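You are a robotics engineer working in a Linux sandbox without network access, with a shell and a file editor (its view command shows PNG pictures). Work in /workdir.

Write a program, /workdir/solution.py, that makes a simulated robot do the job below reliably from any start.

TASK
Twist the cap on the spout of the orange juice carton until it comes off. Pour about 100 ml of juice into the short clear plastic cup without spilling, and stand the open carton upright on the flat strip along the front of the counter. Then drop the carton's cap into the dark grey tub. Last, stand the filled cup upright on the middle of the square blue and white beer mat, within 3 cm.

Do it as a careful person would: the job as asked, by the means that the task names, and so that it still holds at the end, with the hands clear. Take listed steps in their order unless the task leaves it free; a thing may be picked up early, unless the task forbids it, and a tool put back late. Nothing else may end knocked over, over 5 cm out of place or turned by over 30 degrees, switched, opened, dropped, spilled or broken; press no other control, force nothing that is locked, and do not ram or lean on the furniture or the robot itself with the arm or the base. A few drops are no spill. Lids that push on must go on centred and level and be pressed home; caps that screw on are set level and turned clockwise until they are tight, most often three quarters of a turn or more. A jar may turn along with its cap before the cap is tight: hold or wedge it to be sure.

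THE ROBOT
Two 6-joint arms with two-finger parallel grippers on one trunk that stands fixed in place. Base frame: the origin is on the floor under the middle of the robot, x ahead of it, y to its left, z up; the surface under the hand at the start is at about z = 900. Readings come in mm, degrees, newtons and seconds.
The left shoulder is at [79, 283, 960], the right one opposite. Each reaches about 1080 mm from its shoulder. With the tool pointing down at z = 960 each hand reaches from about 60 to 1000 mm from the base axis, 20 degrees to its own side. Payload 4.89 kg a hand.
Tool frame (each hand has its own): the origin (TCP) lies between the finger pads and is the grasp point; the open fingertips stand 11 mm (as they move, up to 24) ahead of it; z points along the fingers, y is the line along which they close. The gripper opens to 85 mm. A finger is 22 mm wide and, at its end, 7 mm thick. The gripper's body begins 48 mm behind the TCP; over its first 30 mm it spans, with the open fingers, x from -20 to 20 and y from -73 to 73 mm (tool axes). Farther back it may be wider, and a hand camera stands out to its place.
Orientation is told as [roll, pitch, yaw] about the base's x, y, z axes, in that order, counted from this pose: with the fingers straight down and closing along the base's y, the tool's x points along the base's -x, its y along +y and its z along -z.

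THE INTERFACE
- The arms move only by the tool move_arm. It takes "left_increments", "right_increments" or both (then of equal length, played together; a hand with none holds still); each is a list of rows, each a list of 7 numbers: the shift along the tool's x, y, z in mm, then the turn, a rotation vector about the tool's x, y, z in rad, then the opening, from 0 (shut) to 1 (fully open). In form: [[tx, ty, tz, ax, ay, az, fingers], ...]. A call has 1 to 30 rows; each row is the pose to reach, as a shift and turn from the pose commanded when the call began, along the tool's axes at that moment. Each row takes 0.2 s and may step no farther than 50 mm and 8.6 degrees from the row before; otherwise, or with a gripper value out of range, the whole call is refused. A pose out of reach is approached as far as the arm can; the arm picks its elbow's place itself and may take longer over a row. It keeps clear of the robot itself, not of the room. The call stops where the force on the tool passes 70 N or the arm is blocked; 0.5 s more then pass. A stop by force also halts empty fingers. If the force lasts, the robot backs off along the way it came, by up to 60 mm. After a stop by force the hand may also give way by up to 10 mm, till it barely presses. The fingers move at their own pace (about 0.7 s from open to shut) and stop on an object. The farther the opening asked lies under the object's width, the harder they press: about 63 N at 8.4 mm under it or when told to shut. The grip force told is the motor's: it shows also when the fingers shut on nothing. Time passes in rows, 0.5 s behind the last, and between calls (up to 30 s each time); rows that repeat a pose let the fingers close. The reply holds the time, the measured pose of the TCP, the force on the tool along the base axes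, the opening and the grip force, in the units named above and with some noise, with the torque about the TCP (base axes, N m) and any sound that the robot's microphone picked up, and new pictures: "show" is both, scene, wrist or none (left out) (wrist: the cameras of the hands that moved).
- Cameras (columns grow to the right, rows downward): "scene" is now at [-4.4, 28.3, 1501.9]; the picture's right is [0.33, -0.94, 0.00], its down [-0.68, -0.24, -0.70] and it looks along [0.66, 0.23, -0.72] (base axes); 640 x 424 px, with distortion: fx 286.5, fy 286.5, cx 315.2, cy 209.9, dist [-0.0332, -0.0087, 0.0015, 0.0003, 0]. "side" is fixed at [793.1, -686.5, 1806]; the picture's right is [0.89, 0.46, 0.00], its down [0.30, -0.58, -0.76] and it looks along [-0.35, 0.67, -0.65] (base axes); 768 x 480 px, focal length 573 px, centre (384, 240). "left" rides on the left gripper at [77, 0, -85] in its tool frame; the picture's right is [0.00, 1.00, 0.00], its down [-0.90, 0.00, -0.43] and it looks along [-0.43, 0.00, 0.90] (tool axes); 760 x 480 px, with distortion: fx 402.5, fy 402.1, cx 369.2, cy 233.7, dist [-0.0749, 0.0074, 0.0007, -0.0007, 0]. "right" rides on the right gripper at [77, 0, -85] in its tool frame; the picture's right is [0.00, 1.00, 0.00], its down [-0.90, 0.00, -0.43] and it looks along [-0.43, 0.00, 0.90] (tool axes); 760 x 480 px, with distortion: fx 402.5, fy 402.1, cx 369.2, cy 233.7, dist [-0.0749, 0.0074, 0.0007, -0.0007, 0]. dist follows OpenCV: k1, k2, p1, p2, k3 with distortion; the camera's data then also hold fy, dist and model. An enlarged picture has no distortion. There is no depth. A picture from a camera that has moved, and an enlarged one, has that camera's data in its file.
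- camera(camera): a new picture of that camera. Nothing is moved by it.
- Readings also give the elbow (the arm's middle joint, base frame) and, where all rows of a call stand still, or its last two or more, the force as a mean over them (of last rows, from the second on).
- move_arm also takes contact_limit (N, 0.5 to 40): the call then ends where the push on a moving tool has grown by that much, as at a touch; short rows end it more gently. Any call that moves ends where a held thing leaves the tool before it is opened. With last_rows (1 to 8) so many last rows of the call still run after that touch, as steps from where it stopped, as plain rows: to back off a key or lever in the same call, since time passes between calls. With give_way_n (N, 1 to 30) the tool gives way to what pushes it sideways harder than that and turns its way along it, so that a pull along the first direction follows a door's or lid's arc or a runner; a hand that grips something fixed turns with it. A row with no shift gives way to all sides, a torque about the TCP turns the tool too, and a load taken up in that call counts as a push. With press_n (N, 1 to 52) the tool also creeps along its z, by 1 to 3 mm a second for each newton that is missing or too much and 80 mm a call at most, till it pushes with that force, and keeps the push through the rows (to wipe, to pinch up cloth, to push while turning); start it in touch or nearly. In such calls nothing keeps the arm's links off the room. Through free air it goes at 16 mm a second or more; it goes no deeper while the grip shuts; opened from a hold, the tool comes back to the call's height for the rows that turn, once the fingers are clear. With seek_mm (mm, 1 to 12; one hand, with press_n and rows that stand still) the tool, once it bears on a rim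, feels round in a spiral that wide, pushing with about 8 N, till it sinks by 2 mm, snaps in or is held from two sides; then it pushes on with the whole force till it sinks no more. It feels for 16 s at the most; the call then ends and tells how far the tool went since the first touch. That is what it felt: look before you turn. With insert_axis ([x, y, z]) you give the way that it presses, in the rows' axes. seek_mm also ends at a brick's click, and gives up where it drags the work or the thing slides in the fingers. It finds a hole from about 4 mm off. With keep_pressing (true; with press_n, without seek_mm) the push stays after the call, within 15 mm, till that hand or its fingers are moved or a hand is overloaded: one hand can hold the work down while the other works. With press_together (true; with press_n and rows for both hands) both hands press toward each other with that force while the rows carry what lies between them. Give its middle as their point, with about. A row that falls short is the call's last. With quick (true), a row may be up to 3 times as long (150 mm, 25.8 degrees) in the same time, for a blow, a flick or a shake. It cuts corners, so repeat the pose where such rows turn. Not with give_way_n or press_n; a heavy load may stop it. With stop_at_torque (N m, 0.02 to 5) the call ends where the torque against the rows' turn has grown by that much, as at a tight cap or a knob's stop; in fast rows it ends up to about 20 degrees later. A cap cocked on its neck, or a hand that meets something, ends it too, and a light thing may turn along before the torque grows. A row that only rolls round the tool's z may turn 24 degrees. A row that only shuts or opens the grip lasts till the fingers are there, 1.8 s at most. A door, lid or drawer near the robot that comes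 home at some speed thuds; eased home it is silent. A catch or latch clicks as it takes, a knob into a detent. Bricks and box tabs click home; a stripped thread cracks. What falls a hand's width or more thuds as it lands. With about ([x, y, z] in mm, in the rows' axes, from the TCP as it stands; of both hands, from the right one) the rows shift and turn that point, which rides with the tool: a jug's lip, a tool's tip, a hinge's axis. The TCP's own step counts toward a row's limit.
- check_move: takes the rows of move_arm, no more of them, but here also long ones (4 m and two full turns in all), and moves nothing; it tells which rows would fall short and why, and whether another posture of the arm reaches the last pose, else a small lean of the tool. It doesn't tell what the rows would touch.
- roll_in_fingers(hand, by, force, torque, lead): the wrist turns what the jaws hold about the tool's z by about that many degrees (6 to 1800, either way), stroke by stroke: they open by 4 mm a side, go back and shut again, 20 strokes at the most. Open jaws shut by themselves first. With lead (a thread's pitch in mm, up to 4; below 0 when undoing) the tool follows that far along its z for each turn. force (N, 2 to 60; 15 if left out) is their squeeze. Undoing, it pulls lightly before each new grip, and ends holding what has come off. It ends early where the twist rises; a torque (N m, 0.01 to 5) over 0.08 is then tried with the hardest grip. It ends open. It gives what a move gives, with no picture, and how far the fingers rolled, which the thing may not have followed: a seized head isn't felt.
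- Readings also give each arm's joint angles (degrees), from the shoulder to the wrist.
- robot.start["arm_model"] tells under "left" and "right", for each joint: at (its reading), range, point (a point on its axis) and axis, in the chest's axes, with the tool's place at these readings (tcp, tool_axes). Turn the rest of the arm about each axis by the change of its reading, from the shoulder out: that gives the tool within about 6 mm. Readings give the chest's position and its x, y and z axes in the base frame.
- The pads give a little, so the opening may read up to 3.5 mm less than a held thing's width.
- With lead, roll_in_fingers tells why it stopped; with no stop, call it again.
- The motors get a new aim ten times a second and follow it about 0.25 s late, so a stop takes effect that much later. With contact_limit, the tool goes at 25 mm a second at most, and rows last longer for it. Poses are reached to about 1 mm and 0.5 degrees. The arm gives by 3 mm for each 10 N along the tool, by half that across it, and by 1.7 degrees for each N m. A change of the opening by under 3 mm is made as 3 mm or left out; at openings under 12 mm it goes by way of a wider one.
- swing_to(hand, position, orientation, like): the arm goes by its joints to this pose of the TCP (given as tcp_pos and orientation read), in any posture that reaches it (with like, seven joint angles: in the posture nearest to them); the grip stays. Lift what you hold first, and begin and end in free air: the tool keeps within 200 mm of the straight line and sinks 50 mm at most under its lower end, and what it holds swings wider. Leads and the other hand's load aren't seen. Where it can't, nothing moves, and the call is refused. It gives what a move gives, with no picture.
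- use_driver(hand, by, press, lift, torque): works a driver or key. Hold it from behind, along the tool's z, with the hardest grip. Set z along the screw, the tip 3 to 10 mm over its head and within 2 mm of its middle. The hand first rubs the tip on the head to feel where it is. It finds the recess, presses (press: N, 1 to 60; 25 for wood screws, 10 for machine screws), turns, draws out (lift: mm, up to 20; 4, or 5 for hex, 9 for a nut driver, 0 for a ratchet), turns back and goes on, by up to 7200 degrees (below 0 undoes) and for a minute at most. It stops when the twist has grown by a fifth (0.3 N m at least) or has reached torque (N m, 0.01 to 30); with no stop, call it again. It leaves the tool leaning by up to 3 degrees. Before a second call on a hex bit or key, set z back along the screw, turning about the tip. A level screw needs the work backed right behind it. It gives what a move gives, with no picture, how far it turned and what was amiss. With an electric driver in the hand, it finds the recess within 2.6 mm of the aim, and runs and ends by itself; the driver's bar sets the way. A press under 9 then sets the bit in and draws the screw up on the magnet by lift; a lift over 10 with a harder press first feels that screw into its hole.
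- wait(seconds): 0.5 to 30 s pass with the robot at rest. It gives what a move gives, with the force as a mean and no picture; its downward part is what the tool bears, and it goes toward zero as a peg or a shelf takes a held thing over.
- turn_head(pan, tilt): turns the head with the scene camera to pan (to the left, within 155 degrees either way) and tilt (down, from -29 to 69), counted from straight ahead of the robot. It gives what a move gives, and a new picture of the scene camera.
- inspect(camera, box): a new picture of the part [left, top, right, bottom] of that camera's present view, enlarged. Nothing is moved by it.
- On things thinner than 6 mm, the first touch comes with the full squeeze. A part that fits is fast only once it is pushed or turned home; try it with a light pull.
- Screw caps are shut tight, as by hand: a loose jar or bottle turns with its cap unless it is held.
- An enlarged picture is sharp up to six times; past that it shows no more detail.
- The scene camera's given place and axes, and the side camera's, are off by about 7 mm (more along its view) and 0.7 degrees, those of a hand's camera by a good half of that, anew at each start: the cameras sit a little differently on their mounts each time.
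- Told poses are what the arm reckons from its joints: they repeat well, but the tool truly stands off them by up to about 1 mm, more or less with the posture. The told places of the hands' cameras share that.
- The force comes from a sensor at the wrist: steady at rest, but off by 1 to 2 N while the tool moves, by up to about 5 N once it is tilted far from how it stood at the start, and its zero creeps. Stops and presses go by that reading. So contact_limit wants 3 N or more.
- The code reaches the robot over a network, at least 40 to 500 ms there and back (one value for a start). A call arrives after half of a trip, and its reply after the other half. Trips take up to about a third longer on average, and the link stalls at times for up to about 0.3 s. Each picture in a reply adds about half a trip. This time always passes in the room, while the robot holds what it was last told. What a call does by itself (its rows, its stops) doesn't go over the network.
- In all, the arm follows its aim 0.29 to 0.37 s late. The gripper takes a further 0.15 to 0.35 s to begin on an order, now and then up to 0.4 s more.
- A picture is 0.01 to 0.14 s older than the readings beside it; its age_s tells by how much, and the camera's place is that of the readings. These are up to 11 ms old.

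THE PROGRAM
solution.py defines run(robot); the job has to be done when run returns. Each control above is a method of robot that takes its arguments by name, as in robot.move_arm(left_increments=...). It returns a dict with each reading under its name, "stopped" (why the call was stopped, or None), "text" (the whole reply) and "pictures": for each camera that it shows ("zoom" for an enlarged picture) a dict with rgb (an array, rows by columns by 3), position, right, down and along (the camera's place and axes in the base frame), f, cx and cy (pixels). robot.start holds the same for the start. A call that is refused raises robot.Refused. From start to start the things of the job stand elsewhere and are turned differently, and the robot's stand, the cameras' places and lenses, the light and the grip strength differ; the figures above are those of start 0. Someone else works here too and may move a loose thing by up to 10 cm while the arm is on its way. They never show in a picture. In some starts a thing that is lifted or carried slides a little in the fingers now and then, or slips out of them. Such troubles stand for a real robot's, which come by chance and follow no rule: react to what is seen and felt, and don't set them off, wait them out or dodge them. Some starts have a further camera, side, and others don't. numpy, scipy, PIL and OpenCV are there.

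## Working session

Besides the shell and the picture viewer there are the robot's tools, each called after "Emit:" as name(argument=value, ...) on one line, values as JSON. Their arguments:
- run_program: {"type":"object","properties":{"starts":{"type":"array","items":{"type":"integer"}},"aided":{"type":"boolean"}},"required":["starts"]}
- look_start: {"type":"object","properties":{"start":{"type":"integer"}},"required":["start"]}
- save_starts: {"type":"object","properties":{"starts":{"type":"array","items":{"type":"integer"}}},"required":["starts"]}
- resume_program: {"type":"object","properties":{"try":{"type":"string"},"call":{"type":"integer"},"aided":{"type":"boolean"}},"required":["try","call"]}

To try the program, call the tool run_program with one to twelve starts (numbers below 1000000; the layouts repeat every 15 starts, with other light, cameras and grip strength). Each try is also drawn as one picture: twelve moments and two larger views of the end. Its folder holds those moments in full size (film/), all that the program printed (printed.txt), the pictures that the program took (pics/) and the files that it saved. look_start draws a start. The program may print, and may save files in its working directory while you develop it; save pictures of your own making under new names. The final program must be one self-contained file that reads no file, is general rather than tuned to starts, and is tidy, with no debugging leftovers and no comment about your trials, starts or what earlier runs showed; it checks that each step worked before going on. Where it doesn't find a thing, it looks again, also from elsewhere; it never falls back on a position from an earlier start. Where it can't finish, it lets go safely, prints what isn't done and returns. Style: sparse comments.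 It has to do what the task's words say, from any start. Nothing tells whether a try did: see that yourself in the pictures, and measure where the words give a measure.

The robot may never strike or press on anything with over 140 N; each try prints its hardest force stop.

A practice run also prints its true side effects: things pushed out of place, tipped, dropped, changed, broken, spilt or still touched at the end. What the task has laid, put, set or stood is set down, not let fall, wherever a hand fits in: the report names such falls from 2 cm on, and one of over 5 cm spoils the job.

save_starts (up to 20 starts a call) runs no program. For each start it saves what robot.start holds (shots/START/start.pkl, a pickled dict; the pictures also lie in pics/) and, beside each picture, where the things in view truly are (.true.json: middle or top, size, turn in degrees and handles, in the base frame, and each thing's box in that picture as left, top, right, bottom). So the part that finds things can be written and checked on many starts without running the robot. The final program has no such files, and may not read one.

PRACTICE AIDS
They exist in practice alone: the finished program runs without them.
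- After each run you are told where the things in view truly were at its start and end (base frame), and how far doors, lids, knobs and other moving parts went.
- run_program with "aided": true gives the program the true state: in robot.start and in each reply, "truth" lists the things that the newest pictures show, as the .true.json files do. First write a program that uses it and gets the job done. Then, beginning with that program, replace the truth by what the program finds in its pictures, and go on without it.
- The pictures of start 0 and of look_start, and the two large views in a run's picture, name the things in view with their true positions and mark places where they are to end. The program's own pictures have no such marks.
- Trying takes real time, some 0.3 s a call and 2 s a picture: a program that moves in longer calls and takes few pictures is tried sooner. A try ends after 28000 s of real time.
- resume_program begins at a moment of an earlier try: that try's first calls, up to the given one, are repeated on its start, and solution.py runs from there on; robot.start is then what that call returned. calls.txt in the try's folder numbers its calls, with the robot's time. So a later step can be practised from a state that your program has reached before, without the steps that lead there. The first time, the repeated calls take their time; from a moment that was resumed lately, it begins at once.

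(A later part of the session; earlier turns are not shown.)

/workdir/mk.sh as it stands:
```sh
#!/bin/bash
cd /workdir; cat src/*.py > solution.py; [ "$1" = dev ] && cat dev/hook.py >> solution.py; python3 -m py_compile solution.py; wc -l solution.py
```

Emit:
run_program(starts=[112,113,114,115,116,117,118,119,120,121,122,123])

```text
start 112: the program ran to its end; ended at 399 s after 203 calls; force stops 0; side effects: none; picture: runs/032_start112/film.png
truly, at the start (base frame, mm): juice carton middle [400.0, 155.0, 1016.0], turned -53.0 degrees; plastic cup middle [994.0, 248.0, 933.0], turned -90.0 degrees; counter front strip top [410.0, -300.0, 900.0], turned -90.0 degrees; lid middle [400.0, 155.0, 1131.0], turned -53.0 degrees; scrap tub middle [457.0, 541.0, 938.0], turned 158.0 degrees; beer mat middle [500.0, -259.0, 901.0], turned -109.0 degrees
truly, at the end (base frame, mm): juice carton middle [401.0, -581.0, 1016.0], turned -156.0 degrees; plastic cup middle [506.0, -258.0, 940.0], turned -136.0 degrees; counter front strip top [410.0, -300.0, 900.0], turned -90.0 degrees; lid middle [456.0, 541.0, 916.0], turned -172.0 degrees; scrap tub middle [457.0, 541.0, 938.0], turned 158.0 degrees; beer mat middle [500.0, -259.0, 901.0], turned -109.0 degrees; small block middle [610.0, 503.0, 922.0], turned -76.0 degrees; sugar syrup pump middle [822.0, 800.0, 1115.0], slid to -0.0 (shut 0.0, open 13.0)
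truly, parts that move: sugar syrup pump slides from 0 (shut) to 13 (open) mm: -0 at the start, -0 to -0 on the way, -0 at the end; second lane key slides from 0 (shut) to 5 (open) mm: -0 at the start, -0 to -0 on the way, -0 at the end; first lane key slides from 0 (shut) to 5 (open) mm: -0 at the start, -0 to -0 on the way, -0 at the end; third lane key slides from 0 (shut) to 5 (open) mm: -0 at the start, -0 to -0 on the way, -0 at the end; first cup carrier slides from 0 (shut) to 395 (open) mm: 0 at the start, 0 to 0 on the way, -0 at the end; second cup carrier slides from 0 (shut) to 368 (open) mm: 0 at the start, 0 to 0 on the way, 0 at the end; third cup carrier slides from 0 (shut) to 318 (open) mm: 0 at the start, 0 to 0 on the way, 0 at the end; main switch turns from 0 (shut) to 90 (open) degrees: 0 at the start, 0 to 0 on the way, 0 at the end
[#58] Trying to twist off the cap: the cap slipped out of the fingers.
[#136] Poured about 98 ml.
[#184] The cup stands 7 mm from the middle of the mat.
[#184] Done.

start 113: the program ran to its end; ended at 349 s after 186 calls; force stops 0; side effects: none; picture: runs/032_start113/film.png
truly, at the start (base frame, mm): juice carton middle [522.0, 181.0, 1016.0], turned -22.0 degrees; plastic cup middle [994.0, 298.0, 933.0], turned -90.0 degrees; counter front strip top [410.0, -250.0, 900.0], turned -90.0 degrees; lid middle [522.0, 181.0, 1131.0], turned -22.0 degrees; scrap tub middle [417.0, 348.0, 938.0], turned 62.0 degrees; beer mat middle [361.0, 140.0, 901.0], turned 34.0 degrees
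truly, at the end (base frame, mm): juice carton middle [439.0, -378.0, 1016.0], turned -124.0 degrees; plastic cup middle [355.0, 140.0, 940.0], turned -69.0 degrees; counter front strip top [410.0, -250.0, 900.0], turned -90.0 degrees; lid middle [414.0, 348.0, 916.0], turned 164.0 degrees; scrap tub middle [417.0, 348.0, 938.0], turned 62.0 degrees; beer mat middle [361.0, 140.0, 901.0], turned 34.0 degrees; small block middle [492.0, 510.0, 922.0], turned -76.0 degrees; crown cap middle [426.0, 366.0, 907.0], turned 62.0 degrees; crown cap middle [428.0, 331.0, 907.0], turned 62.0 degrees; crown cap middle [397.0, 347.0, 907.0], turned 62.0 degrees
truly, parts that move: second lane key slides from 0 (shut) to 5 (open) mm: -0 at the start, -0 to -0 on the way, -0 at the end; first lane key slides from 0 (shut) to 5 (open) mm: -0 at the start, -0 to -0 on the way, -0 at the end; third lane key slides from 0 (shut) to 5 (open) mm: -0 at the start, -0 to -0 on the way, -0 at the end; first cup carrier slides from 0 (shut) to 395 (open) mm: 0 at the start, 0 to 0 on the way, 0 at the end; second cup carrier slides from 0 (shut) to 368 (open) mm: 0 at the start, 0 to 0 on the way, 0 at the end; third cup carrier slides from 0 (shut) to 318 (open) mm: 0 at the start, 0 to 0 on the way, 0 at the end; main switch turns from 0 (shut) to 90 (open) degrees: 0 at the start, 0 to 0 on the way, 0 at the end; fourth lane key slides from 0 (shut) to 5 (open) mm: -0 at the start, -0 to -0 on the way, -0 at the end
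[#131] Poured about 102 ml.
[#170] The cup stands 7 mm from the middle of the mat.
[#170] Done.

start 114: the program ran to its end; ended at 371 s after 177 calls; force stops 0; side effects: none; picture: runs/032_start114/film.png
truly, at the start (base frame, mm): juice carton middle [441.0, 222.0, 1016.0], turned 27.0 degrees; plastic cup middle [994.0, 298.0, 933.0], turned -90.0 degrees; counter front strip top [410.0, -250.0, 900.0], turned -90.0 degrees; lid middle [441.0, 222.0, 1131.0], turned 27.0 degrees; scrap tub middle [439.0, 392.0, 938.0], turned -1.0 degrees; beer mat middle [476.0, -212.0, 901.0], turned 3.0 degrees
truly, at the end (base frame, mm): juice carton middle [421.0, -559.0, 1016.0], turned -61.0 degrees; plastic cup middle [480.0, -212.0, 940.0], turned -152.0 degrees; counter front strip top [410.0, -250.0, 900.0], turned -90.0 degrees; lid middle [438.0, 392.0, 916.0], turned -88.0 degrees; scrap tub middle [439.0, 392.0, 938.0], turned -1.0 degrees; beer mat middle [476.0, -212.0, 901.0], turned 3.0 degrees; small block middle [560.0, 510.0, 922.0], turned -76.0 degrees; crown cap middle [459.0, 392.0, 907.0], turned -1.0 degrees; crown cap middle [429.0, 409.0, 907.0], turned -1.0 degrees; crown cap middle [429.0, 375.0, 907.0], turned -1.0 degrees
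truly, parts that move: second lane key slides from 0 (shut) to 5 (open) mm: -0 at the start, -0 to -0 on the way, -0 at the end; first lane key slides from 0 (shut) to 5 (open) mm: -0 at the start, -0 to -0 on the way, -0 at the end; third lane key slides from 0 (shut) to 5 (open) mm: -0 at the start, -0 to -0 on the way, -0 at the end; first cup carrier slides from 0 (shut) to 395 (open) mm: 0 at the start, 0 to 0 on the way, 0 at the end; second cup carrier slides from 0 (shut) to 368 (open) mm: 0 at the start, 0 to 0 on the way, 0 at the end; third cup carrier slides from 0 (shut) to 318 (open) mm: 0 at the start, 0 to 0 on the way, 0 at the end; main switch turns from 0 (shut) to 90 (open) degrees: 0 at the start, 0 to 0 on the way, 0 at the end; fourth lane key slides from 0 (shut) to 5 (open) mm: -0 at the start, -0 to -0 on the way, -0 at the end
[#117] Poured about 98 ml.
[#161] The cup stands 4 mm from the middle of the mat.
[#161] Done.

start 115: the program ran to its end; ended at 346 s after 194 calls; force stops 0; side effects: none; picture: runs/032_start115/film.png
truly, at the start (base frame, mm): juice carton middle [441.0, 220.0, 1016.0], turned -58.0 degrees; plastic cup middle [944.0, 248.0, 933.0], turned -90.0 degrees; counter front strip top [360.0, -300.0, 900.0], turned -90.0 degrees; lid middle [441.0, 220.0, 1131.0], turned -58.0 degrees; scrap tub middle [427.0, 507.0, 938.0], turned -7.0 degrees; beer mat middle [434.0, 80.0, 901.0], turned -88.0 degrees; crown cap middle [415.0, 491.0, 907.0], turned -7.0 degrees; crown cap middle [447.0, 505.0, 907.0], turned -7.0 degrees; crown cap middle [419.0, 525.0, 907.0], turned -7.0 degrees
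truly, at the end (base frame, mm): juice carton middle [320.0, 279.0, 1016.0], turned -20.0 degrees; plastic cup middle [433.0, 86.0, 940.0], turned -100.0 degrees; counter front strip top [360.0, -300.0, 900.0], turned -90.0 degrees; lid middle [426.0, 506.0, 916.0], turned -172.0 degrees; scrap tub middle [427.0, 507.0, 938.0], turned -7.0 degrees; beer mat middle [434.0, 80.0, 901.0], turned -88.0 degrees; crown cap middle [447.0, 504.0, 907.0], turned -7.0 degrees; crown cap middle [415.0, 490.0, 907.0], turned -7.0 degrees; crown cap middle [419.0, 526.0, 907.0], turned -7.0 degrees; small block middle [656.0, 460.0, 922.0], turned -76.0 degrees
truly, parts that move: sugar syrup pump slides from 0 (shut) to 13 (open) mm: -0 at the start, -0 to -0 on the way, -0 at the end; first lane key slides from 0 (shut) to 5 (open) mm: -0 at the start, -0 to -0 on the way, -0 at the end; second lane key slides from 0 (shut) to 5 (open) mm: -0 at the start, -0 to -0 on the way, -0 at the end; third lane key slides from 0 (shut) to 5 (open) mm: -0 at the start, -0 to -0 on the way, -0 at the end; first cup carrier slides from 0 (shut) to 395 (open) mm: 0 at the start, 0 to 0 on the way, 0 at the end; second cup carrier slides from 0 (shut) to 368 (open) mm: 0 at the start, 0 to 0 on the way, 0 at the end; third cup carrier slides from 0 (shut) to 318 (open) mm: 0 at the start, 0 to 0 on the way, 0 at the end; fourth cup carrier slides from 0 (shut) to 319 (open) mm: 0 at the start, 0 to 0 on the way, 0 at the end
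[#136] Poured about 94 ml.
[#178] The cup stands 7 mm from the middle of the mat.
[#178] Done.

start 116: the program ran to its end; ended at 369 s after 183 calls; force stops 0; side effects: none; picture: runs/032_start116/film.png
truly, at the start (base frame, mm): juice carton middle [424.0, 216.0, 1016.0], turned 120.0 degrees; plastic cup middle [994.0, 248.0, 933.0], turned -90.0 degrees; counter front strip top [410.0, -300.0, 900.0], turned -90.0 degrees; lid middle [424.0, 216.0, 1131.0], turned 120.0 degrees; scrap tub middle [357.0, 408.0, 938.0], turned 47.0 degrees; beer mat middle [494.0, -60.0, 901.0], turned -105.0 degrees; crown cap middle [363.0, 389.0, 907.0], turned 47.0 degrees; crown cap middle [338.0, 412.0, 907.0], turned 47.0 degrees; crown cap middle [371.0, 422.0, 907.0], turned 47.0 degrees
truly, at the end (base frame, mm): juice carton middle [420.0, -561.0, 1016.0], turned 29.0 degrees; plastic cup middle [494.0, -60.0, 940.0], turned -116.0 degrees; counter front strip top [410.0, -300.0, 900.0], turned -90.0 degrees; lid middle [345.0, 407.0, 914.0], turned -10.0 degrees; scrap tub middle [357.0, 408.0, 938.0], turned 47.0 degrees; beer mat middle [494.0, -60.0, 901.0], turned -105.0 degrees; small block middle [534.0, 460.0, 922.0], turned -76.0 degrees; crown cap middle [372.0, 422.0, 907.0], turned 47.0 degrees; crown cap middle [363.0, 389.0, 907.0], turned 47.0 degrees; crown cap middle [337.0, 413.0, 907.0], turned 46.0 degrees
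truly, parts that move: sugar syrup pump slides from 0 (shut) to 13 (open) mm: -0 at the start, -0 to -0 on the way, -0 at the end; first lane key slides from 0 (shut) to 5 (open) mm: -0 at the start, -0 to -0 on the way, -0 at the end; second lane key slides from 0 (shut) to 5 (open) mm: -0 at the start, -0 to -0 on the way, -0 at the end; third lane key slides from 0 (shut) to 5 (open) mm: -0 at the start, -0 to -0 on the way, -0 at the end; first cup carrier slides from 0 (shut) to 395 (open) mm: 0 at the start, 0 to 0 on the way, 0 at the end; second cup carrier slides from 0 (shut) to 368 (open) mm: 0 at the start, 0 to 0 on the way, 0 at the end; third cup carrier slides from 0 (shut) to 318 (open) mm: 0 at the start, 0 to 0 on the way, 0 at the end; main switch turns from 0 (shut) to 90 (open) degrees: 0 at the start, 0 to 0 on the way, 0 at the end
[#121] Poured about 97 ml.
[#167] The cup stands 2 mm from the middle of the mat.
[#167] Done.

start 117: the program ran to its end; ended at 315 s after 186 calls; force stops 0; side effects: none; picture: runs/032_start117/film.png
truly, at the start (base frame, mm): juice carton middle [398.0, 151.0, 1016.0], turned 155.0 degrees; plastic cup middle [994.0, 248.0, 933.0], turned -90.0 degrees; counter front strip top [410.0, -300.0, 900.0], turned -90.0 degrees; lid middle [398.0, 151.0, 1131.0], turned 155.0 degrees; scrap tub middle [437.0, 493.0, 938.0], turned 12.0 degrees; beer mat middle [464.0, -196.0, 901.0], turned -119.0 degrees; crown cap middle [431.0, 474.0, 907.0], turned 12.0 degrees; crown cap middle [457.0, 497.0, 907.0], turned 12.0 degrees; crown cap middle [424.0, 508.0, 907.0], turned 12.0 degrees; small block middle [610.0, 532.0, 922.0], turned -76.0 degrees
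truly, at the end (base frame, mm): juice carton middle [400.0, -577.0, 1016.0], turned 25.0 degrees; plastic cup middle [457.0, -189.0, 940.0], turned -136.0 degrees; counter front strip top [410.0, -300.0, 900.0], turned -90.0 degrees; lid middle [434.0, 493.0, 916.0], turned 17.0 degrees; scrap tub middle [437.0, 493.0, 938.0], turned 12.0 degrees; beer mat middle [464.0, -196.0, 901.0], turned -119.0 degrees; small block middle [610.0, 532.0, 922.0], turned -76.0 degrees; crown cap middle [457.0, 497.0, 907.0], turned 12.0 degrees; crown cap middle [431.0, 474.0, 907.0], turned 12.0 degrees; crown cap middle [424.0, 508.0, 907.0], turned 12.0 degrees
truly, parts that move: sugar syrup pump slides from 0 (shut) to 13 (open) mm: -0 at the start, -0 to -0 on the way, -0 at the end; second lane key slides from 0 (shut) to 5 (open) mm: -0 at the start, -0 to -0 on the way, -0 at the end; first lane key slides from 0 (shut) to 5 (open) mm: -0 at the start, -0 to -0 on the way, -0 at the end; third lane key slides from 0 (shut) to 5 (open) mm: -0 at the start, -0 to -0 on the way, -0 at the end; first cup carrier slides from 0 (shut) to 395 (open) mm: 0 at the start, 0 to 0 on the way, 0 at the end; second cup carrier slides from 0 (shut) to 368 (open) mm: 0 at the start, 0 to 0 on the way, 0 at the end; third cup carrier slides from 0 (shut) to 318 (open) mm: 0 at the start, 0 to 0 on the way, 0 at the end; main switch turns from 0 (shut) to 90 (open) degrees: 0 at the start, 0 to 0 on the way, 0 at the end
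[#126] Poured about 96 ml.
[#170] The cup stands 12 mm from the middle of the mat.
[#170] Done.

start 118: the program ran to its end; ended at 315 s after 183 calls; force stops 0; side effects: none; picture: runs/032_start118/film.png
truly, at the start (base frame, mm): juice carton middle [393.0, 198.0, 1016.0], turned -179.0 degrees; plastic cup middle [994.0, 248.0, 933.0], turned -90.0 degrees; counter front strip top [410.0, -300.0, 900.0], turned -90.0 degrees; lid middle [393.0, 198.0, 1131.0], turned -179.0 degrees; scrap tub middle [499.0, 406.0, 938.0], turned 64.0 degrees; beer mat middle [448.0, 14.0, 901.0], turned -125.0 degrees; crown cap middle [479.0, 404.0, 907.0], turned 64.0 degrees; crown cap middle [510.0, 389.0, 907.0], turned 64.0 degrees
truly, at the end (base frame, mm): juice carton middle [401.0, -199.0, 1016.0], turned 83.0 degrees; plastic cup middle [448.0, 15.0, 940.0], turned -124.0 degrees; counter front strip top [410.0, -300.0, 900.0], turned -90.0 degrees; lid middle [498.0, 407.0, 916.0], turned -6.0 degrees; scrap tub middle [499.0, 406.0, 938.0], turned 64.0 degrees; beer mat middle [448.0, 14.0, 901.0], turned -125.0 degrees; small block middle [610.0, 499.0, 922.0], turned -76.0 degrees; sugar syrup pump middle [822.0, 800.0, 1115.0], slid to -0.0 (shut 0.0, open 13.0)
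truly, parts that move: sugar syrup pump slides from 0 (shut) to 13 (open) mm: -0 at the start, -0 to -0 on the way, -0 at the end; second lane key slides from 0 (shut) to 5 (open) mm: -0 at the start, -0 to -0 on the way, -0 at the end; first lane key slides from 0 (shut) to 5 (open) mm: -0 at the start, -0 to -0 on the way, -0 at the end; third lane key slides from 0 (shut) to 5 (open) mm: -0 at the start, -0 to -0 on the way, -0 at the end; first cup carrier slides from 0 (shut) to 395 (open) mm: 0 at the start, 0 to 0 on the way, 0 at the end; second cup carrier slides from 0 (shut) to 368 (open) mm: 0 at the start, 0 to 0 on the way, 0 at the end; third cup carrier slides from 0 (shut) to 318 (open) mm: 0 at the start, 0 to 0 on the way, 0 at the end; main switch turns from 0 (shut) to 90 (open) degrees: 0 at the start, 0 to 0 on the way, 0 at the end
[#128] Poured about 98 ml.
[#167] The cup stands 3 mm from the middle of the mat.
[#167] Done.

start 119: the program ran to its end; ended at 353 s after 193 calls; force stops 0; side effects: none; picture: runs/032_start119/film.png
truly, at the start (base frame, mm): juice carton middle [400.0, 193.0, 1016.0], turned -22.0 degrees; plastic cup middle [944.0, 248.0, 933.0], turned -90.0 degrees; counter front strip top [360.0, -300.0, 900.0], turned -90.0 degrees; lid middle [400.0, 193.0, 1131.0], turned -22.0 degrees; scrap tub middle [300.0, 493.0, 938.0], turned -24.0 degrees; beer mat middle [391.0, 53.0, 901.0], turned 95.0 degrees; small block middle [516.0, 460.0, 922.0], turned -76.0 degrees; crown cap middle [318.0, 485.0, 907.0], turned -24.0 degrees; crown cap middle [284.0, 481.0, 907.0], turned -24.0 degrees; crown cap middle [298.0, 513.0, 907.0], turned -24.0 degrees
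truly, at the end (base frame, mm): juice carton middle [381.0, -621.0, 1016.0], turned -163.0 degrees; plastic cup middle [393.0, 55.0, 940.0], turned -97.0 degrees; counter front strip top [360.0, -300.0, 900.0], turned -90.0 degrees; lid middle [278.0, 506.0, 909.0], turned -110.0 degrees; scrap tub middle [300.0, 493.0, 938.0], turned -24.0 degrees; beer mat middle [391.0, 53.0, 901.0], turned 94.0 degrees; small block middle [516.0, 460.0, 922.0], turned -76.0 degrees; crown cap middle [318.0, 485.0, 907.0], turned -24.0 degrees; crown cap middle [306.0, 515.0, 907.0], turned -20.0 degrees; crown cap middle [285.0, 477.0, 907.0], turned -23.0 degrees
truly, parts that move: sugar syrup pump slides from 0 (shut) to 13 (open) mm: -0 at the start, -0 to -0 on the way, -0 at the end; second lane key slides from 0 (shut) to 5 (open) mm: -0 at the start, -0 to -0 on the way, -0 at the end; first lane key slides from 0 (shut) to 5 (open) mm: -0 at the start, -0 to -0 on the way, -0 at the end; third lane key slides from 0 (shut) to 5 (open) mm: -0 at the start, -0 to -0 on the way, -0 at the end; first cup carrier slides from 0 (shut) to 395 (open) mm: 0 at the start, 0 to 0 on the way, 0 at the end; second cup carrier slides from 0 (shut) to 368 (open) mm: 0 at the start, 0 to 0 on the way, 0 at the end; third cup carrier slides from 0 (shut) to 318 (open) mm: 0 at the start, 0 to 0 on the way, 0 at the end; main switch turns from 0 (shut) to 90 (open) degrees: 0 at the start, 0 to 0 on the way, 0 at the end
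[#134] Poured about 102 ml.
[#177] The cup stands 2 mm from the middle of the mat.
[#177] Done.

start 120: the program ran to its end; ended at 390 s after 179 calls; force stops 0; side effects: none; picture: runs/032_start120/film.png
truly, at the start (base frame, mm): juice carton middle [463.0, 150.0, 1016.0], turned -69.0 degrees; plastic cup middle [944.0, 248.0, 933.0], turned -90.0 degrees; counter front strip top [360.0, -300.0, 900.0], turned -90.0 degrees; lid middle [463.0, 150.0, 1131.0], turned -69.0 degrees; scrap tub middle [303.0, 469.0, 938.0], turned 64.0 degrees; beer mat middle [310.0, -140.0, 901.0], turned 140.0 degrees; crown cap middle [315.0, 453.0, 907.0], turned 64.0 degrees
truly, at the end (base frame, mm): juice carton middle [380.0, -639.0, 1016.0], turned -165.0 degrees; plastic cup middle [313.0, -136.0, 940.0], turned -144.0 degrees; counter front strip top [360.0, -300.0, 900.0], turned -90.0 degrees; lid middle [295.0, 467.0, 914.0], turned -170.0 degrees; scrap tub middle [303.0, 469.0, 938.0], turned 64.0 degrees; beer mat middle [310.0, -140.0, 901.0], turned 140.0 degrees; small block middle [560.0, 528.0, 922.0], turned -76.0 degrees; sugar syrup pump middle [772.0, 800.0, 1115.0], slid to -0.0 (shut 0.0, open 13.0); crown cap middle [318.0, 456.0, 907.0], turned 51.0 degrees; crown cap middle [314.0, 490.0, 907.0], turned 64.0 degrees
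truly, parts that move: sugar syrup pump slides from 0 (shut) to 13 (open) mm: -0 at the start, -0 to -0 on the way, -0 at the end; first lane key slides from 0 (shut) to 5 (open) mm: -0 at the start, -0 to -0 on the way, -0 at the end; third lane key slides from 0 (shut) to 5 (open) mm: -0 at the start, -0 to -0 on the way, -0 at the end; second lane key slides from 0 (shut) to 5 (open) mm: -0 at the start, -0 to -0 on the way, -0 at the end; first cup carrier slides from 0 (shut) to 395 (open) mm: 0 at the start, 0 to 0 on the way, 0 at the end; second cup carrier slides from 0 (shut) to 368 (open) mm: 0 at the start, 0 to 0 on the way, 0 at the end; third cup carrier slides from 0 (shut) to 318 (open) mm: 0 at the start, 0 to 0 on the way, 0 at the end; main switch turns from 0 (shut) to 90 (open) degrees: 0 at the start, 0 to 0 on the way, 0 at the end
[#118] Poured about 101 ml.
[#163] The cup stands 5 mm from the middle of the mat.
[#163] Done.

start 121: the program ran to its end; ended at 387 s after 186 calls; force stops 0; side effects: none; picture: runs/032_start121/film.png
truly, at the start (base frame, mm): juice carton middle [483.0, 145.0, 1016.0], turned 53.0 degrees; plastic cup middle [994.0, 248.0, 933.0], turned -90.0 degrees; counter front strip top [410.0, -300.0, 900.0], turned -90.0 degrees; lid middle [483.0, 145.0, 1131.0], turned 53.0 degrees; scrap tub middle [375.0, 563.0, 938.0], turned -152.0 degrees; beer mat middle [328.0, -134.0, 901.0], turned -124.0 degrees
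truly, at the end (base frame, mm): juice carton middle [444.0, -342.0, 1016.0], turned -28.0 degrees; plastic cup middle [326.0, -135.0, 940.0], turned -144.0 degrees; counter front strip top [410.0, -300.0, 900.0], turned -90.0 degrees; lid middle [388.0, 569.0, 916.0], turned -68.0 degrees; scrap tub middle [375.0, 563.0, 938.0], turned -152.0 degrees; beer mat middle [328.0, -134.0, 901.0], turned -124.0 degrees; small block middle [666.0, 460.0, 922.0], turned -76.0 degrees; sugar syrup pump middle [822.0, 800.0, 1115.0], slid to -0.0 (shut 0.0, open 13.0)
truly, parts that move: sugar syrup pump slides from 0 (shut) to 13 (open) mm: -0 at the start, -0 to -0 on the way, -0 at the end; second lane key slides from 0 (shut) to 5 (open) mm: -0 at the start, -0 to -0 on the way, -0 at the end; first lane key slides from 0 (shut) to 5 (open) mm: -0 at the start, -0 to -0 on the way, -0 at the end; third lane key slides from 0 (shut) to 5 (open) mm: -0 at the start, -0 to -0 on the way, -0 at the end; first cup carrier slides from 0 (shut) to 395 (open) mm: 0 at the start, 0 to 0 on the way, -0 at the end; second cup carrier slides from 0 (shut) to 368 (open) mm: 0 at the start, 0 to 0 on the way, 0 at the end; third cup carrier slides from 0 (shut) to 318 (open) mm: 0 at the start, 0 to 0 on the way, 0 at the end; main switch turns from 0 (shut) to 90 (open) degrees: 0 at the start, 0 to 0 on the way, 0 at the end
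[#126] Poured about 94 ml.
[#170] The cup stands 3 mm from the middle of the mat.
[#170] Done.

start 122: the program ran to its end; ended at 335 s after 179 calls; force stops 0; side effects: none; picture: runs/032_start122/film.png
truly, at the start (base frame, mm): juice carton middle [388.0, 111.0, 1016.0], turned 174.0 degrees; plastic cup middle [944.0, 198.0, 933.0], turned -90.0 degrees; counter front strip top [360.0, -350.0, 900.0], turned -90.0 degrees; lid middle [388.0, 111.0, 1131.0], turned 174.0 degrees; scrap tub middle [396.0, 241.0, 938.0], turned 123.0 degrees; beer mat middle [370.0, -105.0, 901.0], turned -177.0 degrees; small block middle [500.0, 410.0, 922.0], turned -76.0 degrees; crown cap middle [416.0, 242.0, 907.0], turned 123.0 degrees; crown cap middle [385.0, 258.0, 907.0], turned 123.0 degrees; crown cap middle [387.0, 223.0, 907.0], turned 123.0 degrees
truly, at the end (base frame, mm): juice carton middle [401.0, -580.0, 1016.0], turned 25.0 degrees; plastic cup middle [379.0, -103.0, 940.0], turned -143.0 degrees; counter front strip top [360.0, -350.0, 900.0], turned -90.0 degrees; lid middle [394.0, 242.0, 916.0], turned 0.0 degrees; scrap tub middle [396.0, 241.0, 938.0], turned 123.0 degrees; beer mat middle [370.0, -105.0, 901.0], turned -177.0 degrees; small block middle [500.0, 410.0, 922.0], turned -76.0 degrees; sugar syrup pump middle [772.0, 750.0, 1115.0], slid to -0.0 (shut 0.0, open 13.0); sugar syrup bottle middle [790.0, 750.0, 992.0], turned -90.0 degrees; crown cap middle [416.0, 242.0, 907.0], turned 123.0 degrees
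truly, parts that move: sugar syrup pump slides from 0 (shut) to 13 (open) mm: -0 at the start, -0 to -0 on the way, -0 at the end; second lane key slides from 0 (shut) to 5 (open) mm: -0 at the start, -0 to -0 on the way, -0 at the end; first lane key slides from 0 (shut) to 5 (open) mm: -0 at the start, -0 to -0 on the way, -0 at the end; third lane key slides from 0 (shut) to 5 (open) mm: -0 at the start, -0 to -0 on the way, -0 at the end; first cup carrier slides from 0 (shut) to 395 (open) mm: 0 at the start, 0 to 0 on the way, 0 at the end; second cup carrier slides from 0 (shut) to 368 (open) mm: 0 at the start, 0 to 0 on the way, 0 at the end; third cup carrier slides from 0 (shut) to 318 (open) mm: 0 at the start, 0 to 0 on the way, 0 at the end; fourth cup carrier slides from 0 (shut) to 319 (open) mm: 0 at the start, 0 to 0 on the way, 0 at the end
[#121] Poured about 96 ml.
[#163] The cup stands 5 mm from the middle of the mat.
[#163] Done.

start 123: the program ran to its end; ended at 399 s after 184 calls; force stops 0; side effects: none; picture: runs/032_start123/film.png
truly, at the start (base frame, mm): juice carton middle [536.0, 209.0, 1016.0], turned 36.0 degrees; plastic cup middle [994.0, 298.0, 933.0], turned -90.0 degrees; counter front strip top [410.0, -250.0, 900.0], turned -90.0 degrees; lid middle [536.0, 209.0, 1131.0], turned 36.0 degrees; scrap tub middle [431.0, 561.0, 938.0], turned 120.0 degrees; beer mat middle [441.0, -160.0, 901.0], turned -56.0 degrees
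truly, at the end (base frame, mm): juice carton middle [443.0, -382.0, 1016.0], turned -34.0 degrees; plastic cup middle [446.0, -156.0, 940.0], turned -137.0 degrees; counter front strip top [410.0, -250.0, 900.0], turned -90.0 degrees; lid middle [434.0, 587.0, 914.0], turned -132.0 degrees; scrap tub middle [431.0, 561.0, 938.0], turned 120.0 degrees; beer mat middle [441.0, -160.0, 901.0], turned -56.0 degrees; small block middle [610.0, 566.0, 922.0], turned -76.0 degrees
truly, parts that move: second lane key slides from 0 (shut) to 5 (open) mm: -0 at the start, -0 to -0 on the way, -0 at the end; first lane key slides from 0 (shut) to 5 (open) mm: -0 at the start, -0 to -0 on the way, -0 at the end; third lane key slides from 0 (shut) to 5 (open) mm: -0 at the start, -0 to -0 on the way, -0 at the end; first cup carrier slides from 0 (shut) to 395 (open) mm: 0 at the start, 0 to 0 on the way, 0 at the end; second cup carrier slides from 0 (shut) to 368 (open) mm: 0 at the start, 0 to 0 on the way, 0 at the end; third cup carrier slides from 0 (shut) to 318 (open) mm: 0 at the start, 0 to 0 on the way, 0 at the end; sugar syrup pump slides from 0 (shut) to 13 (open) mm: -0 at the start, -0 to -0 on the way, -0 at the end
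[#125] Poured about 103 ml.
[#168] The cup stands 4 mm from the middle of the mat.
[#168] Done.
```

```bash
cd /workdir && ./mk.sh
```

```text
1630 solution.py
```

```bash
cd /workdir; wc -l solution.py; tail -30 solution.py; grep -n "open(" solution.py; grep -n "print(" solution.py; ls runs | tail -5
```

```text
1630 solution.py
            else:
                self.carry_cup(arm, way)
        if arm.held:
            arm.go((over(arm.pose[0], 15), arm.pose[1]), speed=15, touch=4)
            arm.held = None
        self.rest(arm)


def run(robot):
    def attempt(name, step, *arguments):
        for _ in range(6):
            try:
                step(*arguments)
                return True
            except (Trouble, robot.Refused) as trouble:
                print(f'Trying to {name}: {trouble}.')
        return False

    job = Job(robot)
    steps = [('find the things', job.survey), ('take hold of the carton', job.ready_carton),
             ('fetch the cup', job.fetch_cup), ('twist off the cap', job.unscrew), ('pour the juice', job.pour),
             ('stand the carton on the strip', job.put_carton_back), ('drop the cap into the tub', job.bin_cap),
             ('stand the cup on the mat', job.serve_cup)]
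    for index, (name, step) in enumerate(steps):
        if not attempt(name, step):
            for arm in (job.left, job.right):
                attempt(f'free the {arm.hand} hand', job.let_go, arm)
            print('Not done:', '; '.join(name for name, _ in steps[index:]))
            return
    print('Done.')
1514:        print(f'Poured about {self.poured:.0f} ml.')
1591:        print(f'The cup stands {off:.0f} mm from the middle of the mat.')
1616:                print(f'Trying to {name}: {trouble}.')
1628:            print('Not done:', '; '.join(name for name, _ in steps[index:]))
1630:    print('Done.')
032_start119
032_start120
032_start121
032_start122
032_start123
```

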